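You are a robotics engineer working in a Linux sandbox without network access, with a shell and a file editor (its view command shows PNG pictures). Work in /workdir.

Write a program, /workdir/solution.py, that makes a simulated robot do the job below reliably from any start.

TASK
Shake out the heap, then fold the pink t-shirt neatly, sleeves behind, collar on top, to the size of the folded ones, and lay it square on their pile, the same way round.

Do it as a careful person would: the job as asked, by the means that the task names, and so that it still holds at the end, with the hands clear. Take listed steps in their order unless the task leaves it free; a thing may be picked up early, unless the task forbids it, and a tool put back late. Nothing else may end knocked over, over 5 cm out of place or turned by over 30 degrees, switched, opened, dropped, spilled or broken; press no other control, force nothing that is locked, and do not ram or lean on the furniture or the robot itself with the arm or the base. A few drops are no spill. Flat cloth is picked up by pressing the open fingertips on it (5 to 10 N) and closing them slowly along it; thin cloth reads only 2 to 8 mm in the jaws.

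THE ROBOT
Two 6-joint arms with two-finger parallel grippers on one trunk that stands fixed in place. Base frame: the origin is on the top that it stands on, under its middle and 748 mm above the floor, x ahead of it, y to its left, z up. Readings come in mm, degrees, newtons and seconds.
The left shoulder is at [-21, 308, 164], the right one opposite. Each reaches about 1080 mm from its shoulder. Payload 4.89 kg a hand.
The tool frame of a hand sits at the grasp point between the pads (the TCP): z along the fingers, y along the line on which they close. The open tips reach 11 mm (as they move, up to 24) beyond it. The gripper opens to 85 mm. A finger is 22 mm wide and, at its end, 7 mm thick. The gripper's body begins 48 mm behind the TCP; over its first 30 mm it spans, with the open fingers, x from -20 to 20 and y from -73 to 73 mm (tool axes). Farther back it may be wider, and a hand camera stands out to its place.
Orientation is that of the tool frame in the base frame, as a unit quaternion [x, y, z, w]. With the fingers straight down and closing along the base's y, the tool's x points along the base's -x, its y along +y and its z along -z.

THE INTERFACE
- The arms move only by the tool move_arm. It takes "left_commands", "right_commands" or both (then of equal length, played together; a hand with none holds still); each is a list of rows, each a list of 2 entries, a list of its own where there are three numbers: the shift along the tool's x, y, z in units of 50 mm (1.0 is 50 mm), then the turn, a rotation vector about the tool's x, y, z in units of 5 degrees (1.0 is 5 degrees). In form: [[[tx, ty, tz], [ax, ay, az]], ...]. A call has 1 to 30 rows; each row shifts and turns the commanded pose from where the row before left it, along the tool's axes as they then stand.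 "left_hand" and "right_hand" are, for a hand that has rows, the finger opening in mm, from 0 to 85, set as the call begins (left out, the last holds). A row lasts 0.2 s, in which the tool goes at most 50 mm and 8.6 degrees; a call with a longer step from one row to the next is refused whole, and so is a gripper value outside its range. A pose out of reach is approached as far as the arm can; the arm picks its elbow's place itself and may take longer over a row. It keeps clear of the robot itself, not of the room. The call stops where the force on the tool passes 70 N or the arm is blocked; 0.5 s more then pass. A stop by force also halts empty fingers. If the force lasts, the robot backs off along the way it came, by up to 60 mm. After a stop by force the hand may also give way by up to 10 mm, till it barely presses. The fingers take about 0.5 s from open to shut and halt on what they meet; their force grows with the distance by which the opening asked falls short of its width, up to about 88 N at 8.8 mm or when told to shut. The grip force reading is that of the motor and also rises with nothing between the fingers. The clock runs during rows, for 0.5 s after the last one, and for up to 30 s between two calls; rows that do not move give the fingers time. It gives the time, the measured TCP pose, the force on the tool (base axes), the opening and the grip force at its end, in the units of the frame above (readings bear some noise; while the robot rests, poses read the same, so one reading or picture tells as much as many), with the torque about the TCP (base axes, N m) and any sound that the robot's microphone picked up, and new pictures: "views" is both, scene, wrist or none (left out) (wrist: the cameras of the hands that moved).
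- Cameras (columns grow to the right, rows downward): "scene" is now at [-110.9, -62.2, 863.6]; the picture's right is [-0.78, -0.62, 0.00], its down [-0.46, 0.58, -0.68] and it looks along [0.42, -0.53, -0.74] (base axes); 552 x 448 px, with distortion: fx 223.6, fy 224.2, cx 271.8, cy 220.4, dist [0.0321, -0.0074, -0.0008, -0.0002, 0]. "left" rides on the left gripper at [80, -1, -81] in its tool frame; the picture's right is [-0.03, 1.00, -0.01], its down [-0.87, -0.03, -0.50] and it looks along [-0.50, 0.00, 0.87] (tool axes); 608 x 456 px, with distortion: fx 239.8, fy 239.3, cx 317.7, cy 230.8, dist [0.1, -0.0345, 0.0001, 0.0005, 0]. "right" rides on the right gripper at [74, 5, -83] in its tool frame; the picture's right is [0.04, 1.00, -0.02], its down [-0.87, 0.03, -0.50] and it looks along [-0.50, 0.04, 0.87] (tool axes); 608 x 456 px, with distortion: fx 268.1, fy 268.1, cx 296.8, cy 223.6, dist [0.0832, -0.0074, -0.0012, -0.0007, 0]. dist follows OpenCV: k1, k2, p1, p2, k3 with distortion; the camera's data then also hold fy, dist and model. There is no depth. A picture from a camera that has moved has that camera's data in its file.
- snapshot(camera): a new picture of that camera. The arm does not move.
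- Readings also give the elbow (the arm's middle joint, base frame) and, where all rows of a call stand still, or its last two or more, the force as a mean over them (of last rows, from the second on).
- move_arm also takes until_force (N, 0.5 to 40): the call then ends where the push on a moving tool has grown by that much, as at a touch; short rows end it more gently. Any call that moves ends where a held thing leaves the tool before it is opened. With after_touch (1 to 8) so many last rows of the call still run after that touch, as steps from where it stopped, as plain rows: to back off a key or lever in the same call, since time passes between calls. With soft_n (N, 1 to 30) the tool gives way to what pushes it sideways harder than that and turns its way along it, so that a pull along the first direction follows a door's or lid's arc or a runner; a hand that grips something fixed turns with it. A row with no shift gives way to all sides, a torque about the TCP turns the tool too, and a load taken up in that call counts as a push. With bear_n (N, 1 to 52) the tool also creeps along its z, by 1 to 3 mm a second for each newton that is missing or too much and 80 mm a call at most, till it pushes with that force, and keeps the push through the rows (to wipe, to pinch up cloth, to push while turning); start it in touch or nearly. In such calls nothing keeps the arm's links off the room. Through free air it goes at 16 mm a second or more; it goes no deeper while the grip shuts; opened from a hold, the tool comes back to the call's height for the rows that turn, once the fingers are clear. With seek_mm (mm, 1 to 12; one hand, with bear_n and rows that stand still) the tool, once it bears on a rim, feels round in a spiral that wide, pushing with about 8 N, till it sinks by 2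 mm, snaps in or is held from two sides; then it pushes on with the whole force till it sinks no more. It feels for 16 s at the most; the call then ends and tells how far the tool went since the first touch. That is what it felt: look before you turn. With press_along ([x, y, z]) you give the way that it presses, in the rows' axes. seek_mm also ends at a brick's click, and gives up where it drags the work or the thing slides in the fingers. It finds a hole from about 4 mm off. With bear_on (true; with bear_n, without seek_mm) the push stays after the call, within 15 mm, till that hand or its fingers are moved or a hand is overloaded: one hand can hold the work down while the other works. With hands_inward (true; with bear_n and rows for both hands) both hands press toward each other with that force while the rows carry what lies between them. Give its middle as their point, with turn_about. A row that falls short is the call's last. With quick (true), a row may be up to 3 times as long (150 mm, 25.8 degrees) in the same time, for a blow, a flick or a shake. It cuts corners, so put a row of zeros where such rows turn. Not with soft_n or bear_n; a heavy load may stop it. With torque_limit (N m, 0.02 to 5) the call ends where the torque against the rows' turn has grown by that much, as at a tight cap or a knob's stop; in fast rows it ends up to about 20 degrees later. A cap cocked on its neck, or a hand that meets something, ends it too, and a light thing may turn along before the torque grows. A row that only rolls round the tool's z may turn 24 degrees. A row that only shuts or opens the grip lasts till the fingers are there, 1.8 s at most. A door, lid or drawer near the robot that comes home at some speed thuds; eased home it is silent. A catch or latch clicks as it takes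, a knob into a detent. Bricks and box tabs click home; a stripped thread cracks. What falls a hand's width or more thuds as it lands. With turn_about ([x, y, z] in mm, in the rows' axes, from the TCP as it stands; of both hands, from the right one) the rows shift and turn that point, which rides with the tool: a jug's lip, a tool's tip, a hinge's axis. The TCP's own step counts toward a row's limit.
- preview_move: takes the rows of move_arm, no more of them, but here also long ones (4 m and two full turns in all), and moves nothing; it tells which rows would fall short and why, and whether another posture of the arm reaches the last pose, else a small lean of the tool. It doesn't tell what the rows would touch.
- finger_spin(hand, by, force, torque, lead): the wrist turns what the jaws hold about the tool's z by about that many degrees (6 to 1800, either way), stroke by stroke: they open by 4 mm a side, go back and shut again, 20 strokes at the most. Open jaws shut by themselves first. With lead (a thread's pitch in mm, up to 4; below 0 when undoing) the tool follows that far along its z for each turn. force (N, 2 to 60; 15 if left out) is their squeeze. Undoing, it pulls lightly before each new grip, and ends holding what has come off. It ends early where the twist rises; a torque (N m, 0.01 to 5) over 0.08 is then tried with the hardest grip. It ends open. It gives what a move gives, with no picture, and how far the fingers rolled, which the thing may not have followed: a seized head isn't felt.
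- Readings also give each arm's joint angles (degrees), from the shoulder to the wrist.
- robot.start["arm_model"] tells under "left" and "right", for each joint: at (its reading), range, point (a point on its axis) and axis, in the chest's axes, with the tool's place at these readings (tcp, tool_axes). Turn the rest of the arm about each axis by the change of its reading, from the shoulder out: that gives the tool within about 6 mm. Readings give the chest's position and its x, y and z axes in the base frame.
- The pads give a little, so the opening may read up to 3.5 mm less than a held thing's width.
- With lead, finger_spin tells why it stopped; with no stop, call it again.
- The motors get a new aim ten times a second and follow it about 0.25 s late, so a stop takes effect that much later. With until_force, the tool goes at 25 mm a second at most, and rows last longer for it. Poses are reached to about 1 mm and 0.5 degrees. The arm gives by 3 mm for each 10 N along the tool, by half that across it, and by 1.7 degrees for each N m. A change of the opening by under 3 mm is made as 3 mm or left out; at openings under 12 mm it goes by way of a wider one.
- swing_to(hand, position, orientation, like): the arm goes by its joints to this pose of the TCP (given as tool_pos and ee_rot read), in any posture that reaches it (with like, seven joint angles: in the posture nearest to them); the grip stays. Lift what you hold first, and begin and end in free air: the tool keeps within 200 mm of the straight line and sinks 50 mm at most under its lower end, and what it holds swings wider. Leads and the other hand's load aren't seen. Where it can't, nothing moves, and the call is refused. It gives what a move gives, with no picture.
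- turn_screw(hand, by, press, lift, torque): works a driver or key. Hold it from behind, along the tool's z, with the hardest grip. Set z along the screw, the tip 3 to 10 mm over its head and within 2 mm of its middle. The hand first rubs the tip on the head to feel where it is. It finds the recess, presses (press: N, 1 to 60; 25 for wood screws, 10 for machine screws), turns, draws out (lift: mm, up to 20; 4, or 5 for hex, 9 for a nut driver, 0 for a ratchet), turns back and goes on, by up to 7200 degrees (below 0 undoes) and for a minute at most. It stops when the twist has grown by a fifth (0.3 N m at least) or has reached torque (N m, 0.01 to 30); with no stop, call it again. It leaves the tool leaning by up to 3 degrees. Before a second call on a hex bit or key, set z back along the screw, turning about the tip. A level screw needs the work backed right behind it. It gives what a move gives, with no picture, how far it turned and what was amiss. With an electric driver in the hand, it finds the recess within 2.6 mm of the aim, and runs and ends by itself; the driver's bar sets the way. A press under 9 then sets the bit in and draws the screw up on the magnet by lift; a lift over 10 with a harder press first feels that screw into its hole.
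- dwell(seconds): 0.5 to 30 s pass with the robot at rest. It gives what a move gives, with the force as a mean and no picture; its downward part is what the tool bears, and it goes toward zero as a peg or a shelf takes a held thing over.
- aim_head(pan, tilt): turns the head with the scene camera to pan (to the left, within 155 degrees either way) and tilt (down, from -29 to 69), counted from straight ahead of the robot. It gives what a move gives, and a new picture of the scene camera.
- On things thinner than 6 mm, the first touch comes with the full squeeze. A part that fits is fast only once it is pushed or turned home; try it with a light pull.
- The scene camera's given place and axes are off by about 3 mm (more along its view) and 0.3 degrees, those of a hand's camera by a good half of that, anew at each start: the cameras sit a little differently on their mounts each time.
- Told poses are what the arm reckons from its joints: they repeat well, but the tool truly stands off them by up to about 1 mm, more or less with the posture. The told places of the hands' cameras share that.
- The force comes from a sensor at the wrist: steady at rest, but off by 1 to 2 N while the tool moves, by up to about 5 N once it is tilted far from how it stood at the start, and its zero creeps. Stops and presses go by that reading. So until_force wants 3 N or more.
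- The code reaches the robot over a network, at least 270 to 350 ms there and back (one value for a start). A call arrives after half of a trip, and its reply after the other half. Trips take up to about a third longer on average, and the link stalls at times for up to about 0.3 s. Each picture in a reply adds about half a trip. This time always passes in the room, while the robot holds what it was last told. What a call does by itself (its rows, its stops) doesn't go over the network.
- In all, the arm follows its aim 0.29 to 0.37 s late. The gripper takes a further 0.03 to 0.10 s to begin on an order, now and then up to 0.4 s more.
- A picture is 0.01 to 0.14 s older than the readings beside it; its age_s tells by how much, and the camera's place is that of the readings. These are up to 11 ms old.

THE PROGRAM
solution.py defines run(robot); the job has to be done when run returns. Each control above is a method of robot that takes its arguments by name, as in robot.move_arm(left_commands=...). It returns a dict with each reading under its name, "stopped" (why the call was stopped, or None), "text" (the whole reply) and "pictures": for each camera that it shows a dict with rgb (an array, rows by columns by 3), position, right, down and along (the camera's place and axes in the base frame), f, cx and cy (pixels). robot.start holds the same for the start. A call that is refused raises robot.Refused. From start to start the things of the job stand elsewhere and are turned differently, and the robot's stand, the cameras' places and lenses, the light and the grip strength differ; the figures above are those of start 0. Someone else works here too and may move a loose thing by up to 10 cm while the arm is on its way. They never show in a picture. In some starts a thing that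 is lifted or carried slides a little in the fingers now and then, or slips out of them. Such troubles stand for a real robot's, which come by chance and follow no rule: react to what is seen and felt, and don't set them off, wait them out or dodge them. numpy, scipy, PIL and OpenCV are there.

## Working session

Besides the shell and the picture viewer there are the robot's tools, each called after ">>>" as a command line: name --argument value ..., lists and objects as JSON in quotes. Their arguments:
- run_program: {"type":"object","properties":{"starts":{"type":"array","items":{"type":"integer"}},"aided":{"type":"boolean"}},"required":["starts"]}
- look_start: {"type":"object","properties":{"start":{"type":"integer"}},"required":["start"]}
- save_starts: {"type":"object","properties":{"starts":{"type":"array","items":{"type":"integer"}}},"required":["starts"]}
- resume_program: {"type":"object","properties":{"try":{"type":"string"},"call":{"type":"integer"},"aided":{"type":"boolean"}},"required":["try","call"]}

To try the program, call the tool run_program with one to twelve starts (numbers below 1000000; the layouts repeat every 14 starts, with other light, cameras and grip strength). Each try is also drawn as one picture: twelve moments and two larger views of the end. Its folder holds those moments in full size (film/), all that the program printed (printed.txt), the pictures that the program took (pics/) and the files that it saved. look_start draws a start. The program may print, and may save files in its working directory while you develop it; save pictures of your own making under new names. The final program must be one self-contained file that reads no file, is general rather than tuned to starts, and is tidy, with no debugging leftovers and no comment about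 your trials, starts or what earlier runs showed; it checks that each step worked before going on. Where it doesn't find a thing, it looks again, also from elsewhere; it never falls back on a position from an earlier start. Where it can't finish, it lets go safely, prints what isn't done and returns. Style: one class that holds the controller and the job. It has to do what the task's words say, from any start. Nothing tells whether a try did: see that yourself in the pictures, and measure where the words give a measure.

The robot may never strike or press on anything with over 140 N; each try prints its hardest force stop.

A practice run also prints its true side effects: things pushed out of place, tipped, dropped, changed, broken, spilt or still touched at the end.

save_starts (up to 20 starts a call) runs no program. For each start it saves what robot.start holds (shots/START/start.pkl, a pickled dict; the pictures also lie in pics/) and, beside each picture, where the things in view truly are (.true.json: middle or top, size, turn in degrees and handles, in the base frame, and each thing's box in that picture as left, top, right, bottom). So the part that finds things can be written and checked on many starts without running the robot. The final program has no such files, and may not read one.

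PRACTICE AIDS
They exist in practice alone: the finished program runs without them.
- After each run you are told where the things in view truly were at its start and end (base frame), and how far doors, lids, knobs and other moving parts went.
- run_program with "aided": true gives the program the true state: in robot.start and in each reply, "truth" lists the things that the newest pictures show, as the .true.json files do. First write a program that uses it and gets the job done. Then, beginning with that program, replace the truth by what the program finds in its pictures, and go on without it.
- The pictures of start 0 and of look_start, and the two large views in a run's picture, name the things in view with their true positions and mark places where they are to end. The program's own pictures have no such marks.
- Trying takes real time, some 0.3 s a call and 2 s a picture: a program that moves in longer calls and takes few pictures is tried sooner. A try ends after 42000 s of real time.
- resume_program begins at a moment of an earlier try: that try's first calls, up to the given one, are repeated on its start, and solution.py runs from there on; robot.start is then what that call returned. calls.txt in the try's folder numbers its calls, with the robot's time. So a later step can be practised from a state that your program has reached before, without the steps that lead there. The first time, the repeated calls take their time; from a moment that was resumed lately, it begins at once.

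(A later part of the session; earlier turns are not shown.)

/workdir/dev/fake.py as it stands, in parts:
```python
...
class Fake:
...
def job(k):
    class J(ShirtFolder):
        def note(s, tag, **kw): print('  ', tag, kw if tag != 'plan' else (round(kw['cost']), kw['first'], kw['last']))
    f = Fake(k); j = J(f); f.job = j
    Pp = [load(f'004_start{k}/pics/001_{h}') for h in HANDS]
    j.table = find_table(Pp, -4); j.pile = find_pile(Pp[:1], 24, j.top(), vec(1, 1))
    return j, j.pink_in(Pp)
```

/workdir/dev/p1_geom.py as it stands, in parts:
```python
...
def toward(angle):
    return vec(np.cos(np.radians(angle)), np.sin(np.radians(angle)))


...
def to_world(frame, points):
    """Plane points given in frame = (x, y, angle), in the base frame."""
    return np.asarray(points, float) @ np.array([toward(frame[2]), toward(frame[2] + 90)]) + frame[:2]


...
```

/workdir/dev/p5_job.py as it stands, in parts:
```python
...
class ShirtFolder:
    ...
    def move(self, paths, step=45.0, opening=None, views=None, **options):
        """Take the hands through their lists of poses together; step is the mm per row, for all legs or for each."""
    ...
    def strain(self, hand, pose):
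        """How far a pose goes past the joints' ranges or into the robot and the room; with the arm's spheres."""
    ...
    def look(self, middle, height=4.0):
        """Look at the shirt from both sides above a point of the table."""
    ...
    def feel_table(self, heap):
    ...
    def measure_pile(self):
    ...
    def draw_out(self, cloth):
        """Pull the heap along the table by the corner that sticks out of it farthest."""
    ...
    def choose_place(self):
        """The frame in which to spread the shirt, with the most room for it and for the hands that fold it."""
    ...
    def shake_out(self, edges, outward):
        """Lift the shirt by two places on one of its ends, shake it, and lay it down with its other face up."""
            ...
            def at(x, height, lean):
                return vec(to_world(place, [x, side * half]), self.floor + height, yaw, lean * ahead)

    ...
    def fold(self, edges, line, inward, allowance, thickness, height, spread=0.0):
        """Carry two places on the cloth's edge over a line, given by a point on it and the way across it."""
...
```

```bash
cd /workdir/dev && cat p5_job.py
```

```text
# ---------------------------------------------------------------- the job

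OPEN = 85.0
TIP = 22.5
LEFT_PARKED = vec(30, 120, 700, 0, 0, 0)
FIXTURES = [np.array([[-40, y - 102], [165, y - 102], [165, y + 102], [-40, y + 102]]) for y in (420, -420)]
FIXTURES.append(np.array([[-170, -55], [70, -55], [70, 55], [-170, 55]]))
P = dict(reach=135, jaw=36, bite=26, lean=40, arc=0.8)


class Mishap(Exception):
    """A step did not work; the shirt has to be looked at again."""


class GiveUp(Exception):
    """The job can't be finished."""


class ShirtFolder:
    def __init__(self, robot):
        self.robot = robot
        self.reading = robot.start
        self.floor = -4.0
        self.table = None
        self.pile = None

    # ------------------------------------------------------------ moving

    def pose(self, hand):
        axes = Rotation.from_quat(self.reading[f"{hand}_ee_rot"]).as_matrix()
        lean = unit(-axes[:2, 2]) * np.degrees(np.arccos(min(-axes[2, 2], 1.0)))
        upright = Rotation.from_rotvec([lean[1], -lean[0], 0], degrees=True).as_matrix() @ axes
        joints = self.reading[f"{hand}_joint angles"]
        rough = (joints[6] - joints[0]) * (1 if hand == "left" else -1)
        return vec(self.reading[f"{hand}_tool_pos"], rough + wrap(heading(-upright[:, 0]) - rough), lean)

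    def send(self, **order):
        self.reading = self.robot.move_arm(**order)

    def move(self, paths, step=45.0, opening=None, views=None, **options):
        """Take the hands through their lists of poses together; step is the mm per row, for all legs or for each."""
        keys = {hand: np.vstack([self.pose(hand)] + list(path)) for hand, path in paths.items()}
        legs = np.diff(list(keys.values()), axis=1)
        counts = np.maximum(np.linalg.norm(legs[..., :3], axis=2) / step, np.linalg.norm(legs[..., 3:], axis=2) / 7.5)
        counts = np.maximum(np.ceil(counts.max(axis=0)), 1).astype(int)
        rows = {}
        for hand, poses in keys.items():
            track = [poses[0]] + [a + (b - a) * k / n for a, b, n in zip(poses, poses[1:], counts) for k in range(1, n + 1)]
            axes = [tool_axes(pose) for pose in track]
            rows[hand] = [[((q - p)[:3] @ a / 50).tolist(), (Rotation.from_matrix(a.T @ b).as_rotvec(degrees=True) / 5).tolist()]
                          for p, q, a, b in zip(track, track[1:], axes, axes[1:])]
        for first in range(0, counts.sum(), 30):
            order = {f"{hand}_commands": rows[hand][first:first + 30] for hand in rows}
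            if opening is not None and first == 0:
                order.update({f"{hand}_hand": opening for hand in rows})
            if views and first + 30 >= counts.sum():
                order["views"] = views
            self.send(**order, **options)
            if self.reading["stopped"]:
                raise Mishap(self.reading["stopped"])

    def strain(self, hand, pose):
        """How far a pose goes past the joints' ranges or into the robot and the room; with the arm's spheres."""
        shape = arm_shape(hand, pose)
        if shape is None:
            return 500.0, vec(pose[:3], 50)[None]
        joints, inner, outer = shape
        spheres = np.vstack([inner, outer])
        clear = [gap(spheres, TRUNK) - 10, gap(outer[11:], inner[:-3]) - 10, outer[:16, 2].min() - self.floor - 70]
        if self.table is not None:
            clear.append(-(to_frame(self.table, outer[:, :2])[:, 0] + outer[:, 3]).max() - 10)
        beyond = np.maximum(np.maximum(JOINT_LOW - joints, joints - JOINT_HIGH), 0)
        return 5 * beyond.sum() - np.minimum(clear, 0).sum(), spheres

    def ease(self, hand, pose, level_tips=False):
        """The pose with the least added lean that takes the strain off: (cost, pose, spheres)."""
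        ways = (pose[3], pose[3] + 180) if level_tips else range(0, 360, 45)
        best = None
        for lean in (0, 10, 20, 30):
            for way in ways if lean else (0,):
                trial = pose + vec(0, 0, 0, 0, lean * toward(way))
                strain, spheres = self.strain(hand, trial)
                if best is None or 10 * strain + lean < best[0]:
                    best = 10 * strain + lean, trial, spheres
            if best[0] <= lean + 10:
                break
        return best

    def plan(self, paths, hands=HANDS, level=2):
        """Share paths out among the hands, each turned the way round that its arm does best."""
        def choices(hand, path):
            found = []
            for half_turns in range(-3, 4):
                turned = [pose + vec(0, 0, 0, 180 * half_turns, 0, 0) for pose in path]
                if all(abs(pose[3] - heading(pose[:3] - ARM_FOOT[hand])) < 165 for pose in turned):
                    eased = [self.ease(hand, pose, k < level) for k, pose in enumerate(turned)]
                    found.append((sum(e[0] for e in eased) + 0.05 * abs(turned[0][3] - self.pose(hand)[3]), eased))
            return found

        best_cost, best = np.inf, None
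        for order in itertools.permutations(hands, len(paths)):
            for picks in itertools.product(*(choices(hand, path) for hand, path in zip(order, paths))):
                cost = sum(pick[0] for pick in picks)
                if len(picks) == 2:
                    gaps = np.array([gap(a[2], b[2]) for a, b in zip(picks[0][1], picks[1][1])])
                    cost += np.sum(10 * np.maximum(20 - gaps, 0) + 0.2 * np.maximum(100 - gaps, 0))
                if cost < best_cost:
                    best_cost, best = cost, {hand: [e[1] for e in pick[1]] for hand, pick in zip(order, picks)}
        self.note("plan", cost=best_cost, first={h: p[1] for h, p in (best or {}).items()}, last={h: p[-1] for h, p in (best or {}).items()})
        if best is None:
            raise Mishap("the arms can't follow the path")
        return best

    # ------------------------------------------------------------ looking

    def pictures(self):
        """The hands' pictures of the last move, each with its tool's pose."""
        return [dict(self.reading["pictures"][hand], tcp=self.pose(hand)[:3], axes=tool_axes(self.pose(hand)))
                for hand in HANDS if hand in self.reading["pictures"]]

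    def top(self):
        local = to_frame(self.table, MAP)
        return (local[..., 0] < 4) & (local[..., 0] > -780) & (local[..., 1] > -4) & (local[..., 1] < 1100)

    def pile_mask(self):
        return fill(to_world(self.pile["frame"], FOLDED * self.pile["size"]))

    def pink_in(self, pictures, height=4.0):
        return find_pink(pictures, self.floor + height, self.top() & ~morph(self.pile_mask(), cv2.MORPH_DILATE, 18))

    def rise(self, hand, height=150.0):
        pose = self.pose(hand)
        pose[2] = max(pose[2], self.floor + height)
        return pose

    def look(self, middle, height=4.0):
        """Look at the shirt from both sides above a point of the table."""
        middle = to_frame(self.table, middle)
        middle = to_world(self.table, vec(min(middle[0], -200), middle[1]))
        x, y = max(middle[0], 350), np.clip(middle[1], -260, 200)
        self.move({"left": [self.rise("left"), vec(x, y + 150, 450, -90, 0, 0)],
                   "right": [self.rise("right"), vec(x, y - 150, 450, 90, 0, 0)]}, opening=OPEN, views="wrist")
        cloth = self.pink_in(self.pictures(), height)
        self.note("look", cloth=cloth)
        return cloth

    def survey(self):
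        self.move({"left": [vec(330, 120, 520, 0, 27, 0)], "right": [vec(380, -330, 520, 0, 18, 0)]},
                  opening=OPEN, views="wrist")
        pictures = self.pictures()
        self.table = find_table(pictures, self.floor)
        self.pile = find_pile(pictures[:1], self.floor + 28, self.top(), vec(1, 1))
        heap = self.pink_in(pictures)
        self.feel_table(heap)
        self.table = find_table(pictures, self.floor)
        self.measure_pile()
        return heap

    def clearance(self):
        """Map of the distance to the pile and to what the robot stands on."""
        taken = np.any([self.pile_mask()] + [fill(polygon) for polygon in FIXTURES], axis=0)
        return (ndimage.distance_transform_edt(~taken) - ndimage.distance_transform_edt(taken)) * CELL

    def feel_table(self, heap):
        free = (self.clearance() > 90) & morph(self.top() & ~heap["mask"], cv2.MORPH_ERODE, 130)
        spot = MAP[free][nearest(MAP[free], vec(420, 0))]
        self.move({"left": [vec(330, 250, 520, 0, 0, 0)] * 2,
                   "right": [vec(spot, 200, 0, 0, 0), vec(spot, 42, 0, 0, 0)]}, opening=P["jaw"])
        self.press(["right"], 12)
        self.floor = self.pose("right")[2] - TIP + 2
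        self.note("floor", floor=self.floor, table=self.table)

    def measure_pile(self):
        middle = to_world(self.pile["frame"], [-110, 0])
        self.move({"right": [self.rise("right", 250)], "left": [LEFT_PARKED]}, opening=OPEN, views="wrist")
        pictures = []
        for offset, lean in ((vec(70, 10), vec(28, 0)), (vec(170, -90), vec(38, -10))):
            self.move({"right": [self.ease("right", vec(middle + offset, 290, 0, lean))[1]]}, views="wrist")
            pictures += self.pictures()
        self.pile = find_pile(pictures, self.floor + 28, self.top())
        self.note("pile", **self.pile)

    # ------------------------------------------------------------ handling cloth

    def press(self, hands, rows, opening=None):
        self.move({hand: [self.pose(hand)] * rows for hand in hands}, opening=opening, bear_n=7.0)

    def grip_poses(self, edge, thickness=3.0, lean=(0, 0), bite=None, jaw=None):
        """Poses above and on an edge of the cloth, with the inner fingertip bite mm within it."""
        point, outward = edge
        spot = point + ((jaw or P["jaw"]) / 2 - (bite or P["bite"])) * outward
        return [vec(spot, self.floor + TIP + height, heading(outward) + 90, lean) for height in (120, thickness)]

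    def pinch(self, paths, jaw=None):
        """Go to the first two poses of each path and pinch the cloth there."""
        self.move({hand: path[:1] for hand, path in paths.items()}, views="wrist")
        self.move({hand: [path[1] + vec(0, 0, 14, 0, 0, 0), path[1]] for hand, path in paths.items()},
                  step=vec(40, 7), opening=jaw or P["jaw"])
        self.press(paths, 3)
        self.press(paths, 1, opening=0)
        if min(self.reading[f"{hand}_finger_gap"] for hand in paths) < 0.8:
            raise Mishap("a pinch caught no cloth")

    def let_go(self, hands, way):
        """Open the fingers and draw them off the cloth along a way over the table."""
        poses = {hand: self.pose(hand) for hand in hands}
        self.move({hand: [pose, pose, pose + vec(25 * way, 15, 0, 0, 0), pose + vec(35 * way, 60, 0, 0, 0)]
                   for hand, pose in poses.items()}, step=25.0, opening=30)

    def draw_out(self, cloth):
        """Pull the heap along the table by the corner that sticks out of it farthest."""
        ring = cloth["outline"]
        spokes = ring - cloth["middle"]
        edge = edge_at(ring, np.argmax(np.linalg.norm(spokes, axis=1) + 0.3 * spokes @ toward(30)))
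        above, on = self.grip_poses(edge, bite=40, jaw=45)
        end = to_world(self.table, vec(-230, to_frame(self.table, edge[0])[1] + 520))
        turn = wrap(heading(end - edge[0]) - heading(edge[1]))
        path = [above, on, on + vec(0.3 * (end - on[:2]), 12, turn, 0, 0), vec(end, on[2] + 12, on[3] + turn, 0, 0)]
        paths = self.plan([path], ["right"])
        self.move({"left": [vec(350, 470, 450, -90, 0, 0)]})
        self.pinch(paths, 45)
        self.move({"right": paths["right"][2:]}, step=35.0)
        self.let_go(paths, unit(end - edge[0]))
        return end - 230 * unit(end - edge[0])

    def choose_place(self):
        """The frame in which to spread the shirt, with the most room for it and for the hands that fold it."""
        clearance = self.clearance()
        body = np.vstack([resample(SPREAD, 30), [HEM - [70, 0], HEM * [1, -1] - [70, 0]]])
        grips = np.array([p * [1, s] for p in (CUFF_TOP, HEM, SHOULDER) for s in (1, -1)])
        origins = np.stack(np.meshgrid(np.arange(250, 600, 10), np.arange(-480, -100, 10)), -1).reshape(-1, 1, 2)
        best_score, best = -np.inf, None
        for skew in range(-24, 25, 4):
            angle = self.table[2] - 90 + skew
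            points = origins + to_world(vec(0, 0, angle), np.vstack([grips, body]))
            free = ndimage.map_coordinates(clearance, np.moveaxis((points - MAP_ORIGIN) / CELL, -1, 0), order=0)
            local, n = to_frame(self.table, points), len(grips)
            feet = np.min([np.linalg.norm(points[:, :n] - foot[:2], axis=2) for foot in ARM_FOOT.values()], axis=0)
            room = np.hstack([free[:, :n] - 55, free[:, n:] - 30, -local[:, :n, 0] - 80, local[..., 1] - 100, (feet - 250) / 2])
            score = -np.exp(-room / 15).sum(axis=1) - 0.002 * abs(skew)
            k = np.argmax(score)
            if score[k] > best_score:
                best_score, best, least = score[k], vec(origins[k, 0], angle), room[k].min()
        self.note("place", frame=best, room=least)
        return best

    def shake_out(self, edges, outward):
        """Lift the shirt by two places on one of its ends, shake it, and lay it down with its other face up."""
        grips = [self.grip_poses(edge, bite=32) for edge in edges]
        place = self.choose_place()
        ahead = toward(place[2])
        across = grips[0][1][:2] - grips[1][1][:2]
        facing = heading(across) + 90
        turn = wrap(place[2] - facing)
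        half = P["reach"] - 16
        paths = []
        for (above, on), edge, side in zip(grips, edges, (-1, 1)):
            yaw = on[3] + turn + wrap(facing + 180 - heading(edge[1]))

            def at(x, height, lean):
                return vec(to_world(place, [x, side * half]), self.floor + height, yaw, lean * ahead)

            paths.append([above, on, on + vec(0, 0, 300, 0, 0, 0), at(-330, 500, 0), at(-480, 410, 0),
                          at(-380, 330, 0), at(-150, 85, 20), at(-50, 45, 30)])
        paths = self.plan(paths)
        self.pinch(paths)
        self.move({hand: path[2:4] for hand, path in paths.items()}, views="scene")
        self.move({hand: ([path[3] - vec(0, 0, 80, 0, 0, 0)] * 2 + [path[3]] * 2) * 2 for hand, path in paths.items()},
                  step=140.0, quick=True, views="scene")
        self.move({hand: path[4:] for hand, path in paths.items()}, step=35.0, views="scene")
        self.let_go(paths, ahead)
        return to_world(place, [-200, 0])

    def fold(self, edges, line, inward, allowance, thickness, height, spread=0.0):
        """Carry two places on the cloth's edge over a line, given by a point on it and the way across it."""
        paths = []
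        middle = (edges[0][0] + edges[1][0]) / 2
        for point, _ in edges:
            apart = unit(point - middle - ((point - middle) @ inward) * inward) * spread
            above, on = self.grip_poses((point, -inward), thickness, apart)
            arm = (line - point) @ inward - P["bite"]
            lean = P["lean"]
            travel = 2 * arm - allowance + TIP * np.sin(np.radians(lean))
            paths.append([above, on] + [on + vec(share * travel * inward, rise, 0, tilt * lean * inward) for share, rise, tilt in (
                (0.17, 0.6 * P["arc"] * arm, 0.2), (0.45, P["arc"] * arm, 0.5), (0.8, max(0.6 * P["arc"] * arm, height), 0.85), (1, height, 1))])
        paths = self.plan(paths)
        self.pinch(paths)
        self.move({hand: path[2:] for hand, path in paths.items()}, step=30.0, views="both")
        self.let_go(paths, inward)
```

```bash
cd /workdir/dev && cat devbase.py x1.py fake.py mk.sh v.py mont.py
```

```text
import time, pickle, traceback
np.set_printoptions(precision=1, suppress=True, linewidth=200)
def say(*a):
    with open("log.txt", "a") as f:
        print(*a, file=f)
def short(v):
    if isinstance(v, dict): return {k: short(x) for k, x in v.items() if k not in ("mask", "outline")}
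    if isinstance(v, (list, tuple)): return [short(x) for x in v]
    if isinstance(v, np.ndarray): return (v.round(2) if np.abs(np.nan_to_num(v)).max(initial=0) < 3 else v.round(0)).tolist() if v.size < 25 else f"<{len(v)}>"
    if isinstance(v, (float, np.floating)): return round(float(v), 2)
    if isinstance(v, np.generic): return v.item()
    return v
class Dev(ShirtFolder):
    n = 0
    t0 = time.time()
    def send(self, **order):
        ShirtFolder.send(self, **order)
        self.n += 1
        r = self.reading
        hs = [h for h in HANDS if h + "_commands" in order]
        say(f"[{self.n} t={r['time_s']:.1f} real={time.time()-self.t0:.0f}] rows={len(order[hs[0]+'_commands'])}", {k: v for k, v in order.items() if "commands" not in k}, "STOP " + r["stopped"] if r["stopped"] else "")
        for h in hs:
            say("    ", h, self.pose(h).round(0).astype(int).tolist(), "F", r[h + "_contact_force"], "gap", r[h + "_finger_gap"], r[h + "_finger_force"], "j", np.round(r[h + "_joint angles"]).astype(int).tolist())
        for line in r["text"].split("\n"):
            if line and not line.startswith(("time_s", "left_", "right_", "left joints allow", "right joints allow", "chest", "head pan")): say("     TEXT", line[:300])
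        for t in r.get("truth", []) or []:
            if "pink" in t["name"]:
                f = lambda v: np.round(v).astype(int).tolist()
                say("      T c", f(t["centre"]), "own", f(t.get("own_corners", [])), "neck", f(t.get("neck", [])), "open", t.get("lies_open"), "top", t["top_z"])
    def note(self, tag, **kw):
        say(f"NOTE {self.n} {tag}", short(kw))
        pics = self.pictures() if self.reading.get("pictures") else []
        state = {k: v for k, v in self.__dict__.items() if k not in ("robot", "reading")}
        if tag != "plan":
            pickle.dump({"kw": kw, "pics": pics, "state": state}, open(f"n{self.n:03d}_{tag}.pkl", "wb"))
    def head(self):
        try:
            self.robot.aim_head(pan=0, tilt=58); self.n += 1
        except self.robot.Refused: pass
    def which(self):
        p = self.robot.start["right_tool_pos"]
        return p
def run(robot):
    j = Dev(robot)
    k = {313: 0, 371: 1, 406: 2, 396: 3, 305: 4, 303: 8, 273: 12}[int([t for t in robot.start["truth"] if "pink" in t["name"]][0]["centre"][0])]
    P.update({0: dict(reach=115), 1: dict(reach=135, lean=55), 2: dict(reach=155, bite=20), 3: dict(reach=135, bite=32), 8: dict(reach=125, lean=25), 12: dict(reach=145, bite=20, lean=55)}[k])
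    j.head()
    try:
        heap = j.survey()
        cloth = j.look(heap["middle"])
        cloth = j.look(j.draw_out(cloth))
        misfit, frame, edges = find_shoulders(cloth["outline"], P["reach"])
        j.note("shoulders", misfit=misfit, frame=frame, edges=edges)
        cloth = j.look(j.shake_out(edges, None))
        m, frame = find_hem(cloth["outline"])
        m2, collar = find_collar(cloth["outline"], frame)
        hem = to_world(frame, [HEM[0], 0])
        frame = vec(collar[:2], heading(collar[:2] - hem))
        j.note("flat", m=m, m2=m2, frame=frame, collar=collar, length=np.linalg.norm(collar[:2] - hem))
        for side in (1, -1):
            ring = cloth["outline"]; local = to_frame(frame, ring)
            cuff = ring[np.argmax(local[:, 1] * side + 0.3 * local[:, 0])]
            x = local[:, 0].min() + 35
            corner = to_world(frame, [x, sides_at(local, x)[(1 - side) // 2]])
            inward = -side * toward(frame[2] + 90)
            j.fold([(cuff + 6 * inward, None), (corner, None)], to_world(frame, [0, side * 88]), inward, 8, 3, 22)
            cloth = j.look(to_world(frame, [-200, 0]))
            m2, collar = find_collar(cloth["outline"], frame)
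            frame = vec(collar[:2], frame[2])
            local = to_frame(frame, cloth["outline"])
            j.note("side", m2=m2, collar=collar, cuts=[sides_at(local, x) for x in (-60, -150, -250, -350)])
        ring = cloth["outline"]
        edges = [(ring[nearest(ring, to_world(frame, [-5, s * 66]))], None) for s in (1, -1)]
        j.fold(edges, to_world(frame, [-205, 0]), -toward(frame[2]), -14, 6, 30, 12)
        cloth = j.look(to_world(frame, [-300, 0]), 15)
    except Exception:
        say(traceback.format_exc())
"""A kinematic stand-in for the robot, to catch crashes and bad rows offline."""
from v import *
class Fake:
    class Refused(Exception): pass
    def __init__(s, k=1):
        s.start = pickle.load(open(f'/workdir/shots/{k}/start.pkl', 'rb')); s.r = dict(s.start); s.t = 0; s.job = None
    def move_arm(s, **o):
        r = dict(s.r)
        hs = [h for h in HANDS if h + '_commands' in o]
        st = {h: [np.array(r[h + '_tool_pos'], float), Rotation.from_quat(r[h + '_ee_rot'])] for h in HANDS}
        worst = 0; g = 1e9
        for i in range(len(o[hs[0] + '_commands'])):
            sp = []
            for h in HANDS:
                if h in hs:
                    t, a = o[h + '_commands'][i]; q = 3 if o.get('quick') else 1
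                    assert np.linalg.norm(t) <= q and np.linalg.norm(a) * 5 <= 8.6 * q, (t, a)
                    st[h][0] = st[h][0] + st[h][1].apply(np.array(t) * 50); st[h][1] = st[h][1] * Rotation.from_rotvec(np.array(a) * 5, degrees=True)
                r[h + '_tool_pos'] = st[h][0].tolist(); r[h + '_ee_rot'] = st[h][1].as_quat().tolist()
                s.job.reading = r; p = s.job.pose(h); sh = arm_shape(h, p)
                if sh is not None: r[h + '_joint angles'] = np.insert(sh[0], 2, 0).tolist()
                w, b = s.job.strain(h, p); sp.append(b)
                if w > worst: worst, at = w, (h, p, sh and sh[0])
            g = min(g, gap(*sp))
        for h in hs:
            if h + '_hand' in o: r[h + '_finger_gap'] = max(o[h + '_hand'], 3)
        if worst > 1 or g < 15: print('   WARN', sys._getframe(3).f_code.co_name, round(worst), round(g), at if worst else '')
        s.r = r
        return r
def job(k):
    class J(ShirtFolder):
        def note(s, tag, **kw): print('  ', tag, kw if tag != 'plan' else (round(kw['cost']), kw['first'], kw['last']))
    f = Fake(k); j = J(f); f.job = j
    Pp = [load(f'004_start{k}/pics/001_{h}') for h in HANDS]
    j.table = find_table(Pp, -4); j.pile = find_pile(Pp[:1], 24, j.top(), vec(1, 1))
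    return j, j.pink_in(Pp)
#!/bin/bash
cd /workdir/dev; cat p[0-9]_*.py devbase.py "$@" > ../solution.py; python3 -m py_compile ../solution.py && date
"""offline helpers on top of the solution's parts"""
import json, glob, time, pickle, sys, os
from PIL import Image
for _f in sorted(glob.glob('/workdir/dev/p[0-9]_*.py')):
    exec(compile(open(_f).read(), _f, 'exec'))
np.set_printoptions(precision=1, suppress=True, linewidth=170)
def load(path):
    path = path.replace('.png', '')
    if not path.startswith('/'): path = '/workdir/runs/' + path
    rd = lambda f: {k: (np.array(v) if isinstance(v, list) else v) for k, v in json.load(open(f)).items()}
    d = rd(path + '.json'); d['rgb'] = np.array(Image.open(path + '.png').convert('RGB'))
    h = path.split('_')[-1]
    d0 = rd(os.path.dirname(path) + f'/000_{h}.json')
    C = lambda q: np.array([q['right'], q['down'], q['along']]).T
    d['axes'] = C(d) @ C(d0).T @ np.diag([-1., 1, -1])
    d['tcp'] = d['position'] - d['axes'] @ vec(77, 0, -82)
    return d
def rgbmap(p, z):
    u, v, s = project(p, np.dstack([MAP, np.full(MAP.shape[:2], z)]))
    im = cv2.remap(p['rgb'], u, v, cv2.INTER_CUBIC); im[~s] //= 2
    return im
class Canvas:
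    def __init__(s, p, z, x=(-150, 800), y=(-750, 750), mm=2.0, grid=100):
        s.x, s.y, s.mm = x, y, mm
        X, Y = np.meshgrid(np.arange(*x, mm), np.arange(*y, mm), indexing='ij')
        s.im = None
        for q in (p if isinstance(p, list) else [p]):
            u, v, sh = project(q, np.stack([X, Y, np.full_like(X, z)], -1))
            im = cv2.remap(q['rgb'], u, v, cv2.INTER_CUBIC)
            d = np.hypot(X - q['position'][0], Y - q['position'][1]) + 1e4 * ~sh
            im[~sh] //= 2
            if s.im is None: s.im, best = im, d
            else: s.im[d < best] = im[d < best]; best = np.minimum(d, best)
        for a in range(-1000, 1000, grid):
            cv2.putText(s.im, str(a), (0, s.px((a, 0))[1] + 3), 0, .33, (255, 255, 255)); cv2.putText(s.im, '|' + str(a), (s.px((0, a))[0], 10), 0, .33, (255, 255, 255))
    def px(s, p): return int(round((p[1] - s.y[0]) / s.mm)), int(round((p[0] - s.x[0]) / s.mm))
    def line(s, pts, col=(0, 255, 0), closed=True):
        cv2.polylines(s.im, [np.array([s.px(p) for p in pts])], closed, col, 1, cv2.LINE_AA); return s
    def dot(s, p, col=(0, 255, 255), t='', r=3):
        cv2.circle(s.im, s.px(p), r, col, -1)
        if t: cv2.putText(s.im, t, s.px(p), 0, .4, (255, 255, 255))
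        return s
    def text(s, t, row=0):
        for c, w in (((0, 0, 0), 3), ((255, 255, 255), 1)): cv2.putText(s.im, t, (30, 26 + 14 * row), 0, .42, c, w)
        return s
def mont(ims, cols=3, out='/workdir/tmp/a.png'):
    ims = [i.im if isinstance(i, Canvas) else i for i in ims]
    h = max(i.shape[0] for i in ims); w = max(i.shape[1] for i in ims); cols = min(cols, len(ims))
    W = np.zeros((h * ((len(ims) + cols - 1) // cols), w * cols, 3), np.uint8)
    for k, i in enumerate(ims):
        if i.ndim == 2: i = np.dstack([i] * 3)
        W[k // cols * h:k // cols * h + i.shape[0], k % cols * w:k % cols * w + i.shape[1]] = i
    Image.fromarray(W).save(out)
#!/usr/bin/env python3
import sys
from PIL import Image, ImageDraw
args=sys.argv[1:]
cols=3; sc=1.0; out='/workdir/tmp/a.png'
while args[0].startswith('-'):
    k=args.pop(0); v=args.pop(0)
    if k=='-c': cols=int(v)
    if k=='-s': sc=float(v)
    if k=='-o': out=v
ims=[Image.open(a).convert('RGB') for a in args]
ims=[i.resize((int(i.width*sc),int(i.height*sc)),Image.LANCZOS) for i in ims]
w=max(i.width for i in ims); h=max(i.height for i in ims)
cols=min(cols,len(ims))
W=Image.new('RGB',(w*cols,h*((len(ims)+cols-1)//cols)))
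d=ImageDraw.Draw(W)
for k,i in enumerate(ims):
    W.paste(i,(k%cols*w,k//cols*h)); d.text((k%cols*w+3,k//cols*h+3),args[k].replace('/workdir/','').replace('runs/','').replace('pics/','')[-40:],fill=(0,255,0))
W.save(out)
```

```bash
cd /workdir/dev && python3 - <<'E'
import re
s=open('fake.py').read()
s=s.replace("""def note(s, tag, **kw): print('  ', tag, kw if tag != 'plan' else (round(kw['cost']), kw['first'], kw['last']))""","""def note(s, tag, **kw):
            if tag == 'plan': print('   plan', round(kw['cost']), {h: p.round().astype(int).tolist() for h, p in kw['first'].items()}, {h: p.round().astype(int).tolist() for h, p in kw['last'].items()})
            elif tag == 'place': print('   place', kw)""")
open('fake.py','w').write(s)
E
cat > dry.py <<'E'
from fake import *
for k in map(int, sys.argv[1:]):
    print('start', k)
    j, heap = job(k)
    j.pink_in = lambda *a: heap
    j.pictures = lambda: []
    j.move({"left": [vec(330, 120, 520, 0, 27, 0)], "right": [vec(380, -330, 520, 0, 18, 0)]})
    j.feel_table(heap); j.floor = -4
    pile = j.pile
    try: j.measure_pile()
    except IndexError: pass
    j.pile = pile
    j.look(heap['middle']); m = j.draw_out(heap); j.look(m)
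    fr = vec(m + [-60, 30], 175)
    ed = [(to_world(fr, SHOULDER * [1, s]), toward(fr[2] + s * 28)) for s in (1, -1)]
    j.look(j.shake_out(ed, None))
    frame = j.choose_place()
    for side in (1, -1):
        inward = -side * toward(frame[2] + 90)
        j.fold([(to_world(frame, CUFF_TOP * [1, side]), None), (to_world(frame, [-365, 154 * side]), None)], to_world(frame, [0, side * 88]), inward, 8, 3, 22)
        j.look(to_world(frame, [-200, 0]))
    j.fold([(to_world(frame, [-5, s * 66]), None) for s in (1, -1)], to_world(frame, [-205, 0]), -toward(frame[2]), -14, 6, 30, 12)
    j.look(to_world(frame, [-300, 0]))
E
python3 dry.py 1 3 8 12 2>&1 | cut -c1-220 | head -70
```

```text
start 1
   plan 0 {'right': [470, -286, 22, 92, 0, 0]} {'right': [469, 235, 34, 182, 0, 0]}
   place {'frame': array([ 320. , -220. , -110.8]), 'room': np.float64(5.0)}
   plan 534 {'right': [455, -98, 22, 113, 0, 0], 'left': [478, 160, 22, 57, 0, 0]} {'right': [226, -131, 41, -21, 9, -28], 'left': [449, -215, 41, -21, -11, -28]}
   WARN shake_out 0 -3 
   WARN shake_out 0 -6 
   WARN let_go 0 -6 
   WARN look 0 -10 
   place {'frame': array([ 320. , -220. , -110.8]), 'room': np.float64(5.0)}
   plan 12 {'right': [584, -197, 22, 69, 0, 0], 'left': [586, 70, 22, -111, 0, 0]} {'right': [329, -101, 44, 69, -37, 14], 'left': [505, 100, 44, -111, -27, 14]}
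   plan 2 {'right': [137, -28, 22, 69, 0, 0], 'left': [313, 173, 22, -111, 0, 0]} {'right': [392, -124, 44, 69, 37, -14], 'left': [394, 142, 44, -111, 37, -14]}
   WARN pinch 7 159 ('right', array([137.2, -27.8, 104.2,  69.3,  -0. ,   0. ]), array([ 59.3,  -4.3, 132.4, 128.1,  90. , -10. ]))
   plan 56 {'right': [386, -231, 24, 159, 11, -4], 'left': [263, -184, 24, -21, -11, 4]} {'right': [520, 121, 54, 159, 18, 40], 'left': [396, 168, 54, -21, 3, 42]}
   WARN let_go 500 54 ('right', array([528.6, 144.2,  69.5, 159.3,  18.3,  40.2]), None)
   WARN look 500 54 ('right', array([532.1, 153.5, 146. , 159.3,  18.3,  40.2]), None)
start 3
   plan 0 {'right': [495, -356, 22, 89, 0, 0]} {'right': [533, 165, 34, 178, 0, 0]}
   place {'frame': array([ 310. , -290. , -120.8]), 'room': np.float64(13.41161377631505)}
   plan 285 {'right': [502, -168, 22, 113, 0, 0], 'left': [524, 90, 22, 57, 0, 0]} {'right': [233, -186, 41, -31, -1, -12], 'left': [438, -308, 41, -31, -15, -26]}
   WARN shake_out 0 -14 
   WARN shake_out 0 2 
   WARN let_go 500 42 ('left', array([ 422.5, -333.7,   78.5,  -30.7,  -15.3,  -25.8]), None)
   WARN look 500 -29 ('left', array([ 419.9, -338. ,  146. ,  -30.7,  -15.3,  -25.8]), None)
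   place {'frame': array([ 310. , -290. , -120.8]), 'room': np.float64(13.41161377631505)}
   plan 3 {'right': [574, -313, 22, 59, 0, 0], 'left': [622, -51, 22, -121, 0, 0]} {'right': [340, -174, 44, 59, -34, 20], 'left': [548, -7, 44, -121, -34, 20]}
   plan 3 {'right': [163, -69, 22, 59, 0, 0], 'left': [371, 98, 22, -121, 0, 0]} {'right': [398, -208, 44, 59, 34, -20], 'left': [445, 54, 44, -121, 34, -20]}
   plan 63 {'right': [373, -313, 24, 149, 10, -6], 'left': [260, -245, 24, -31, -10, 6]} {'right': [566, 11, 54, 149, 24, 35], 'left': [452, 78, 54, -31, 10, 41]}
   WARN let_go 10 61 ('right', array([583.7,  41. , 114.5, 149.3,  23.7,  35.3]), array([  35.2,   62.9,   27. ,   49.4,  104. , -108.9]))
   WARN look 10 61 ('right', array([583.7,  41. , 146. , 149.3,  23.7,  35.3]), array([  35.2,   63.4,   21.5,   44.3,  104. , -108.9]))
start 8
   plan 8 {'right': [391, -460, 22, -73, 0, 0]} {'right': [518, 60, 34, -12, 0, 0]}
   place {'frame': array([ 350., -330., -113.]), 'room': np.float64(1.032066878296888)}
   plan 157 {'right': [448, -268, 22, 113, 0, 0], 'left': [470, -11, 22, 57, 0, 0]} {'right': [260, -237, 41, -23, 2, -13], 'left': [479, -330, 41, -23, -12, -18]}
   WARN shake_out 0 0 
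   WARN let_go 500 15 ('left', array([ 469.3, -353.5,   56. ,  -23. ,  -11.7,  -17.6]), None)
   WARN look 500 -3 ('left', array([ 465.4, -362.7,  146. ,  -23. ,  -11.7,  -17.6]), None)
   place {'frame': array([ 350., -330., -113.]), 'room': np.float64(1.032066878296888)}
   plan 2 {'right': [615, -318, 22, 67, 0, 0], 'left': [627, -51, 22, -113, 0, 0]} {'right': [364, -211, 44, 67, -37, 16], 'left': [547, -17, 44, -113, -37, 16]}
   plan 2 {'right': [175, -131, 22, 67, 0, 0], 'left': [358, 63, 22, -113, 0, 0]} {'right': [426, -237, 44, 67, 37, -16], 'left': [438, 29, 44, -113, 37, -16]}
   plan 55 {'right': [416, -344, 24, 157, 11, -5], 'left': [294, -292, 24, -23, -11, 5]} {'right': [563, 3, 54, 157, 27, 32], 'left': [441, 54, 54, -23, 5, 42]}
   WARN let_go 13 74 ('right', array([576.6,  34.9, 114.5, 157. ,  26.7,  32.1]), array([  34. ,   60.4,   31.6,   51.4,  100.8, -119. ]))
   WARN look 13 72 ('right', array([576.6,  34.9, 146. , 157. ,  26.7,  32.1]), array([  34. ,   60.5,   26.9,   46.8,  100.8, -119. ]))
start 12
   plan 0 {'right': [372, -373, 22, 89, 0, 0]} {'right': [440, 145, 34, 174, 0, 0]}
   place {'frame': array([ 310. , -280. , -104.2]), 'room': np.float64(-2.499098284866591)}
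   plan 78 {'right': [396, -187, 22, 113, 0, 0], 'left': [418, 71, 22, 57, 0, 0]} {'right': [207, -202, 41, -14, 7, -15], 'left': [438, -261, 41, -14, -7, -29]}
   WARN shake_out 0 9 
   WARN let_go 66 31 ('left', array([ 429. , -294.8,  101. ,  -14.3,   -7.4,  -29.1]), array([ 59.2,  76.5,   0.9,  55.2, 110.7,  49.1]))
   WARN look 500 3 ('left', array([ 429. , -294.8,  123.5,  -14.3,   -7.4,  -29.1]), None)
   place {'frame': array([ 310. , -280. , -104.2]), 'room': np.float64(-2.499098284866591)}
   plan 11 {'right': [570, -227, 22, 76, 0, 0], 'left': [541, 38, 22, -104, 0, 0]} {'right': [306, -160, 44, 76, -39, 10], 'left': [458, 59, 44, -104, -29, 10]}
   plan 1 {'right': [107, -110, 22, 76, 0, 0], 'left': [258, 110, 22, -104, 0, 0]} {'right': [371, -177, 44, 76, 39, -10], 'left': [342, 88, 44, -104, 39, -10]}
   plan 93 {'right': [377, -284, 24, 166, 12, -3], 'left': [249, -251, 24, -14, -12, 3]} {'right': [470, 81, 54, 166, 21, 36], 'left': [342, 114, 54, -14, -2, 42]}
   WARN pinch 0 8 
```

```bash
cd /workdir/dev && python3 - <<'E'
s=open('p5_job.py').read()
s=s.replace("""        self.move({hand: [pose, pose, pose + vec(25 * way, 15, 0, 0, 0), pose + vec(35 * way, 60, 0, 0, 0)]
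                   for hand, pose in poses.items()}, step=25.0, opening=30)""","""        self.move({hand: [pose, pose, pose + vec(25 * way, 15, 0, -0.2 * pose[4:]), pose + vec(35 * way, 80, 0, -pose[4:])]
                   for hand, pose in poses.items()}, step=25.0, opening=30)""")
s=s.replace("self.floor + height, yaw, lean * ahead)","self.floor + height, yaw,\n                           lean * ahead + 12 * side * toward(place[2] + 90))")
s=s.replace("at(-150, 85, 20), at(-50, 45, 30)])","at(-150, 85, 15), at(-50, 45, 20)])")
open('p5_job.py','w').write(s)
E
python3 dry.py 1 2 3 8 12 2>&1 | cut -c1-200 | grep -v "plan [0-9] \|plan 1[0-9] \|place" | head -70
```

```text
start 1
   plan 794 {'right': [455, -98, 22, 113, 0, 0], 'left': [478, 160, 22, 57, 0, 0]} {'right': [226, -131, 41, -21, -8, -14], 'left': [449, -215, 41, -21, 4, -23]}
   WARN shake_out 0 -33 
   WARN shake_out 0 -33 
   WARN shake_out 0 -31 
   WARN pinch 7 159 ('right', array([137.2, -27.8, 104.2,  69.2,  -0. ,   0. ]), array([ 59.3,  -4.3, 132.4, 128.1,  90. , -10. ]))
   plan 56 {'right': [386, -231, 24, 159, 11, -4], 'left': [263, -184, 24, -21, -11, 4]} {'right': [520, 121, 54, 159, 18, 40], 'left': [396, 168, 54, -21, 3, 42]}
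start 2
   plan 259 {'right': [449, -12, 22, 113, 0, 0], 'left': [471, 246, 22, 57, 0, 0]} {'right': [251, -187, 41, -17, 3, -16], 'left': [478, -258, 41, -17, 6, -23]}
   WARN shake_out 0 4 
   WARN shake_out 0 4 
   WARN shake_out 0 -4 
   plan 62 {'right': [417, -277, 24, 163, 11, -4], 'left': [291, -238, 24, -17, -11, 4]} {'right': [529, 82, 54, 163, 16, 42], 'left': [402, 122, 54, -17, 0, 42]}
start 3
   plan 302 {'right': [502, -168, 22, 113, 0, 0], 'left': [524, 90, 22, 57, 0, 0]} {'right': [233, -186, 41, -31, -1, -11], 'left': [438, -308, 41, -31, 7, -16]}
   WARN shake_out 0 -13 
   WARN shake_out 0 1 
   plan 63 {'right': [373, -313, 24, 149, 10, -6], 'left': [260, -245, 24, -31, -10, 6]} {'right': [566, 11, 54, 149, 24, 35], 'left': [452, 78, 54, -31, 10, 41]}
start 8
   plan 116 {'right': [448, -268, 22, 113, 0, 0], 'left': [470, -11, 22, 57, 0, 0]} {'right': [260, -237, 41, -23, 1, -14], 'left': [479, -330, 41, -23, 3, -3]}
   WARN shake_out 0 3 
   plan 55 {'right': [416, -344, 24, 157, 11, -5], 'left': [294, -292, 24, -23, -11, 5]} {'right': [563, 3, 54, 157, 27, 32], 'left': [441, 54, 54, -23, 5, 42]}
   WARN let_go 0 15 
   WARN look 0 15 
start 12
   plan 193 {'right': [396, -187, 22, 113, 0, 0], 'left': [418, 71, 22, 57, 0, 0]} {'right': [207, -202, 41, -14, -2, -2], 'left': [438, -261, 41, -14, 7, -22]}
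   WARN shake_out 0 8 
   WARN shake_out 0 8 
   WARN shake_out 0 -3 
   plan 93 {'right': [377, -284, 24, 166, 12, -3], 'left': [249, -251, 24, -14, -12, 3]} {'right': [470, 81, 54, 166, 21, 36], 'left': [342, 114, 54, -14, -2, 42]}
   WARN pinch 0 8 
```

```bash
cd /workdir/dev && cat > dry2.py <<'E'
from fake import *
names = ['foot']*3+['shoulder']*3+['upper']*8+['elbow']*3+['fore']*8+['knuckle']*3+['hand']*5+['tip']*2+['body']*3+['cam']*2
for k in map(int, sys.argv[1:]):
    print('start', k)
    j, heap = job(k)
    j.pink_in = lambda *a: heap
    j.pictures = lambda: []
    j.look(heap['middle']); m = j.draw_out(heap); j.look(m)
    fr = vec(m + [-60, 30], 175)
    ed = [(to_world(fr, SHOULDER * [1, s]), toward(fr[2] + s * 28)) for s in (1, -1)]
    pl = j.plan
    def plan(*a, **k):
        r = pl(*a, **k)
        for a, b in zip(r['left'], r['right']):
            (sa, A), (sb, B) = j.strain('left', a), j.strain('right', b)
            D = np.linalg.norm(A[:, None, :3] - B[None, :, :3], axis=2) - A[:, None, 3] - B[None, :, 3]
            i, q = np.unravel_index(D.argmin(), D.shape)
            print(a.round(), b.round(), round(sa), round(sb), round(D.min()), names[i], names[q])
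        return r
    j.plan = plan
    j.shake_out(ed, None)
E
python3 dry2.py 1 3 2>&1 | cut -c1-200 | head -40
```

```text
start 1
   plan 0 {'right': [470, -286, 22, 92, 0, 0]} {'right': [469, 235, 34, 182, 0, 0]}
   place {'frame': array([ 320. , -220. , -110.8]), 'room': np.float64(5.0)}
   plan 794 {'right': [455, -98, 22, 113, 0, 0], 'left': [478, 160, 22, 57, 0, 0]} {'right': [226, -131, 41, -21, -8, -14], 'left': [449, -215, 41, -21, 4, -23]}
[478. 160. 138.  57.   0.   0.] [455. -98. 138. 113.   0.   0.] 0 0 117 cam hand
[478. 160.  22.  57.   0.   0.] [455. -98.  22. 113.   0.   0.] 0 0 117 cam hand
[478. 160. 322.  57.   0.   0.] [455. -98. 322. 113.   0.   0.] 0 0 117 cam hand
[548.  46. 496. -21.  11.  -4.] [326. 131. 496. -21. -11.   4.] 0 0 -33 elbow cam
[601. 187. 406. -21.   4.   3.] [379. 271. 406. -21. -11.   4.] 0 0 3 fore hand
[566.  93. 326. -21.  11.  -4.] [343. 178. 326. -21. -11.   4.] 0 0 37 elbow knuckle
[ 484. -122.   81.  -21.    6.  -18.] [262. -38.  81. -21. -17. -10.] 0 0 122 cam hand
[ 449. -215.   41.  -21.    4.  -23.] [ 226. -131.   41.  -21.   -8.  -14.] 0 0 107 cam hand
   WARN shake_out 0 -33 
   WARN shake_out 0 -33 
   WARN shake_out 0 -31 
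start 3
   plan 0 {'right': [495, -356, 22, 89, 0, 0]} {'right': [533, 165, 34, 178, 0, 0]}
   place {'frame': array([ 310. , -290. , -120.8]), 'room': np.float64(13.41161377631505)}
   plan 302 {'right': [502, -168, 22, 113, 0, 0], 'left': [524, 90, 22, 57, 0, 0]} {'right': [233, -186, 41, -31, -1, -11], 'left': [438, -308, 41, -31, 7, -16]}
[524.  90. 138.  57.   0.   0.] [ 502. -168.  138.  113.    0.    0.] 0 0 117 cam hand
[524.  90.  22.  57.   0.   0.] [ 502. -168.   22.  113.    0.    0.] 0 0 117 cam hand
[524.  90. 322.  57.   0.   0.] [ 502. -168.  322.  113.    0.    0.] 0 0 117 cam hand
[581. -67. 496. -31.  -4.   8.] [376.  54. 496. -31. -10.   6.] 0 0 45 elbow cam
[658.  62. 406. -31.   3.   1.] [453. 183. 406. -31. -10.   6.] 0 0 1 fore hand
[607. -24. 326. -31.  10.  -6.] [402.  97. 326. -31. -10.   6.] 0 0 30 fore hand
[ 489. -222.   81.  -31.    3.  -19.] [ 284. -100.   81.  -31.  -18.   -7.] 0 0 93 elbow hand
[ 438. -308.   41.  -31.    7.  -16.] [ 233. -186.   41.  -31.   -1.  -11.] 0 0 97 cam hand
   WARN shake_out 0 -13 
   WARN shake_out 0 1 
```

```bash
cd /workdir/dev && python3 - <<'E'
s=open('p5_job.py').read()
a=s.index("            paths.append([above, on, on + vec(0, 0, 300")
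b=s.index("        paths = self.plan(paths)", a)
s=s[:a]+"""            aside = 10 - 22 * side
            paths.append([above, on, on + vec(0, 0, 300, 0, 0, 0), at(-260, 490, aside), at(-450, 410, aside),
                          at(-370, 330, aside), at(-150, 85, 20), at(-50, 45, 25)])
"""+s[b:]
s=s.replace("lean * ahead + 12 * side * toward(place[2] + 90))","lean * ahead + 6 * side * toward(place[2] + 90))")
open('p5_job.py','w').write(s)
E
python3 dry2.py 1 3 12 2>&1 | cut -c1-200 | head -40; python3 dry.py 2 8 6 11 2>&1 | cut -c1-200 | grep "start\|WARN"
```

```text
start 1
   plan 0 {'right': [470, -286, 22, 92, 0, 0]} {'right': [469, 235, 34, 182, 0, 0]}
   place {'frame': array([ 320. , -220. , -110.8]), 'room': np.float64(5.0)}
   plan 35 {'right': [455, -98, 22, 113, 0, 0], 'left': [478, 160, 22, 57, 0, 0]} {'right': [226, -131, 41, -21, -7, -14], 'left': [449, -215, 41, -21, -3, -26]}
[478. 160. 138.  57.   0.   0.] [455. -98. 138. 113.   0.   0.] 0 0 117 cam hand
[478. 160.  22.  57.   0.   0.] [455. -98.  22. 113.   0.   0.] 0 0 117 cam hand
[478. 160. 322.  57.   0.   0.] [455. -98. 322. 113.   0.   0.] 0 0 117 cam hand
[523. -19. 486. -21.  10.   9.] [301.  65. 486. -21. -17. -28.] 0 0 63 elbow cam
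[591. 159. 406. -21.  10.   9.] [368. 243. 406. -21. -17. -28.] 0 0 60 upper cam
[562.  84. 326. -21.  10.   9.] [340. 168. 326. -21. -17. -28.] 0 0 107 upper cam
[ 484. -122.   81.  -21.   -1.  -21.] [262. -38.  81. -21. -13. -17.] 0 0 101 cam hand
[ 449. -215.   41.  -21.   -3.  -26.] [ 226. -131.   41.  -21.   -7.  -14.] 0 0 95 cam hand
start 3
   plan 0 {'right': [495, -356, 22, 89, 0, 0]} {'right': [533, 165, 34, 178, 0, 0]}
   place {'frame': array([ 310. , -290. , -120.8]), 'room': np.float64(13.41161377631505)}
   plan 168 {'right': [502, -168, 22, 113, 0, 0], 'left': [524, 90, 22, 57, 0, 0]} {'right': [233, -186, 41, -31, 2, -18], 'left': [438, -308, 41, -31, -8, -25]}
[524.  90. 138.  57.   0.   0.] [ 502. -168.  138.  113.    0.    0.] 0 0 117 cam hand
[524.  90.  22.  57.   0.   0.] [ 502. -168.   22.  113.    0.    0.] 0 0 117 cam hand
[524.  90. 322.  57.   0.   0.] [ 502. -168.  322.  113.    0.    0.] 0 0 117 cam hand
[ 545. -127.  486.  -31.    4.   14.] [341.  -6. 486. -31. -22. -24.] 0 0 75 elbow cam
[642.  36. 406. -31.  11.   7.] [438. 158. 406. -31. -22. -24.] 0 0 11 elbow cam
[601. -33. 326. -31.  11.   7.] [397.  89. 326. -31. -22. -24.] 0 0 96 elbow cam
[ 489. -222.   81.  -31.   -5.  -20.] [ 284. -100.   81.  -31.  -15.  -14.] 0 0 101 cam hand
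[ 438. -308.   41.  -31.   -8.  -25.] [ 233. -186.   41.  -31.    2.  -18.] 0 0 35 knuckle hand
   WARN shake_out 0 11 
start 12
   plan 0 {'right': [372, -373, 22, 89, 0, 0]} {'right': [440, 145, 34, 174, 0, 0]}
   place {'frame': array([ 310. , -280. , -104.2]), 'room': np.float64(-2.499098284866591)}
   plan 35 {'right': [396, -187, 22, 113, 0, 0], 'left': [418, 71, 22, 57, 0, 0]} {'right': [207, -202, 41, -14, 2, -9], 'left': [438, -261, 41, -14, 0, -26]}
[418.  71. 138.  57.   0.   0.] [ 396. -187.  138.  113.    0.    0.] 0 0 117 cam hand
[418.  71.  22.  57.   0.   0.] [ 396. -187.   22.  113.    0.    0.] 0 0 117 cam hand
[418.  71. 322.  57.   0.   0.] [ 396. -187.  322.  113.    0.    0.] 0 0 117 cam hand
[489. -57. 486. -14.   9.  10.] [259.   1. 486. -14. -14. -30.] 0 0 115 cam hand
[536. 127. 406. -14.   9.  10.] [305. 185. 406. -14. -14. -30.] 0 0 88 upper cam
[516.  49. 326. -14.   9.  10.] [286. 108. 326. -14. -14. -30.] 0 0 115 cam hand
[ 462. -164.   81.  -14.    1.  -21.] [ 232. -105.   81.  -14.  -11.  -18.] 0 0 101 cam hand
[ 438. -261.   41.  -14.   -0.  -26.] [ 207. -202.   41.  -14.    2.   -9.] 0 0 80 knuckle hand
start 2
start 8
   WARN let_go 500 32 ('left', array([ 469.3, -353.5,   56. ,  -23. ,   -3.4,  -12.3]), None)
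   WARN let_go 0 15 
   WARN look 0 15 
start 6
   WARN shake_out 0 -13 
   WARN let_go 500 -13 ('left', array([ 457. , -403.3,   56. ,  -27.7,   -5.1,   -3.9]), None)
   WARN look 500 26 ('left', array([ 452.3, -412.1,  146. ,  -27.7,   -0. ,   -0. ]), None)
   WARN pinch 0 9 
   WARN pinch 0 -1 
   WARN fold 0 -1 
   WARN let_go 0 -24 
   WARN look 0 -24 
start 11
   WARN let_go 10 59 ('right', array([ 166.6, -238. ,   77.7,  -10. ,    5.8,   -1.3]), array([ 15.9, -42.5, 155. , 107.2,  87.2,  25.8]))
   WARN pinch 0 9 
   WARN press 0 9 
   WARN press 0 9 
   WARN fold 53 17 ('left', array([ 406.1,   55. ,   81.3, -190. ,   14.7,   35.8]), array([ 12.3,  11.7, 127.4, 131.1,  52. , 179.5]))
   WARN let_go 48 -51 ('left', array([417.8, 121.6, 102. , 170. ,   7.5,  18.9]), array([  12.1,    3.7,  126.6,  126.7,   69.9, -178.6]))
   WARN look 0 -51 
```

```bash
cd /workdir/dev && ./mk.sh x1.py
```

```text
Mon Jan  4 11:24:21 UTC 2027
```

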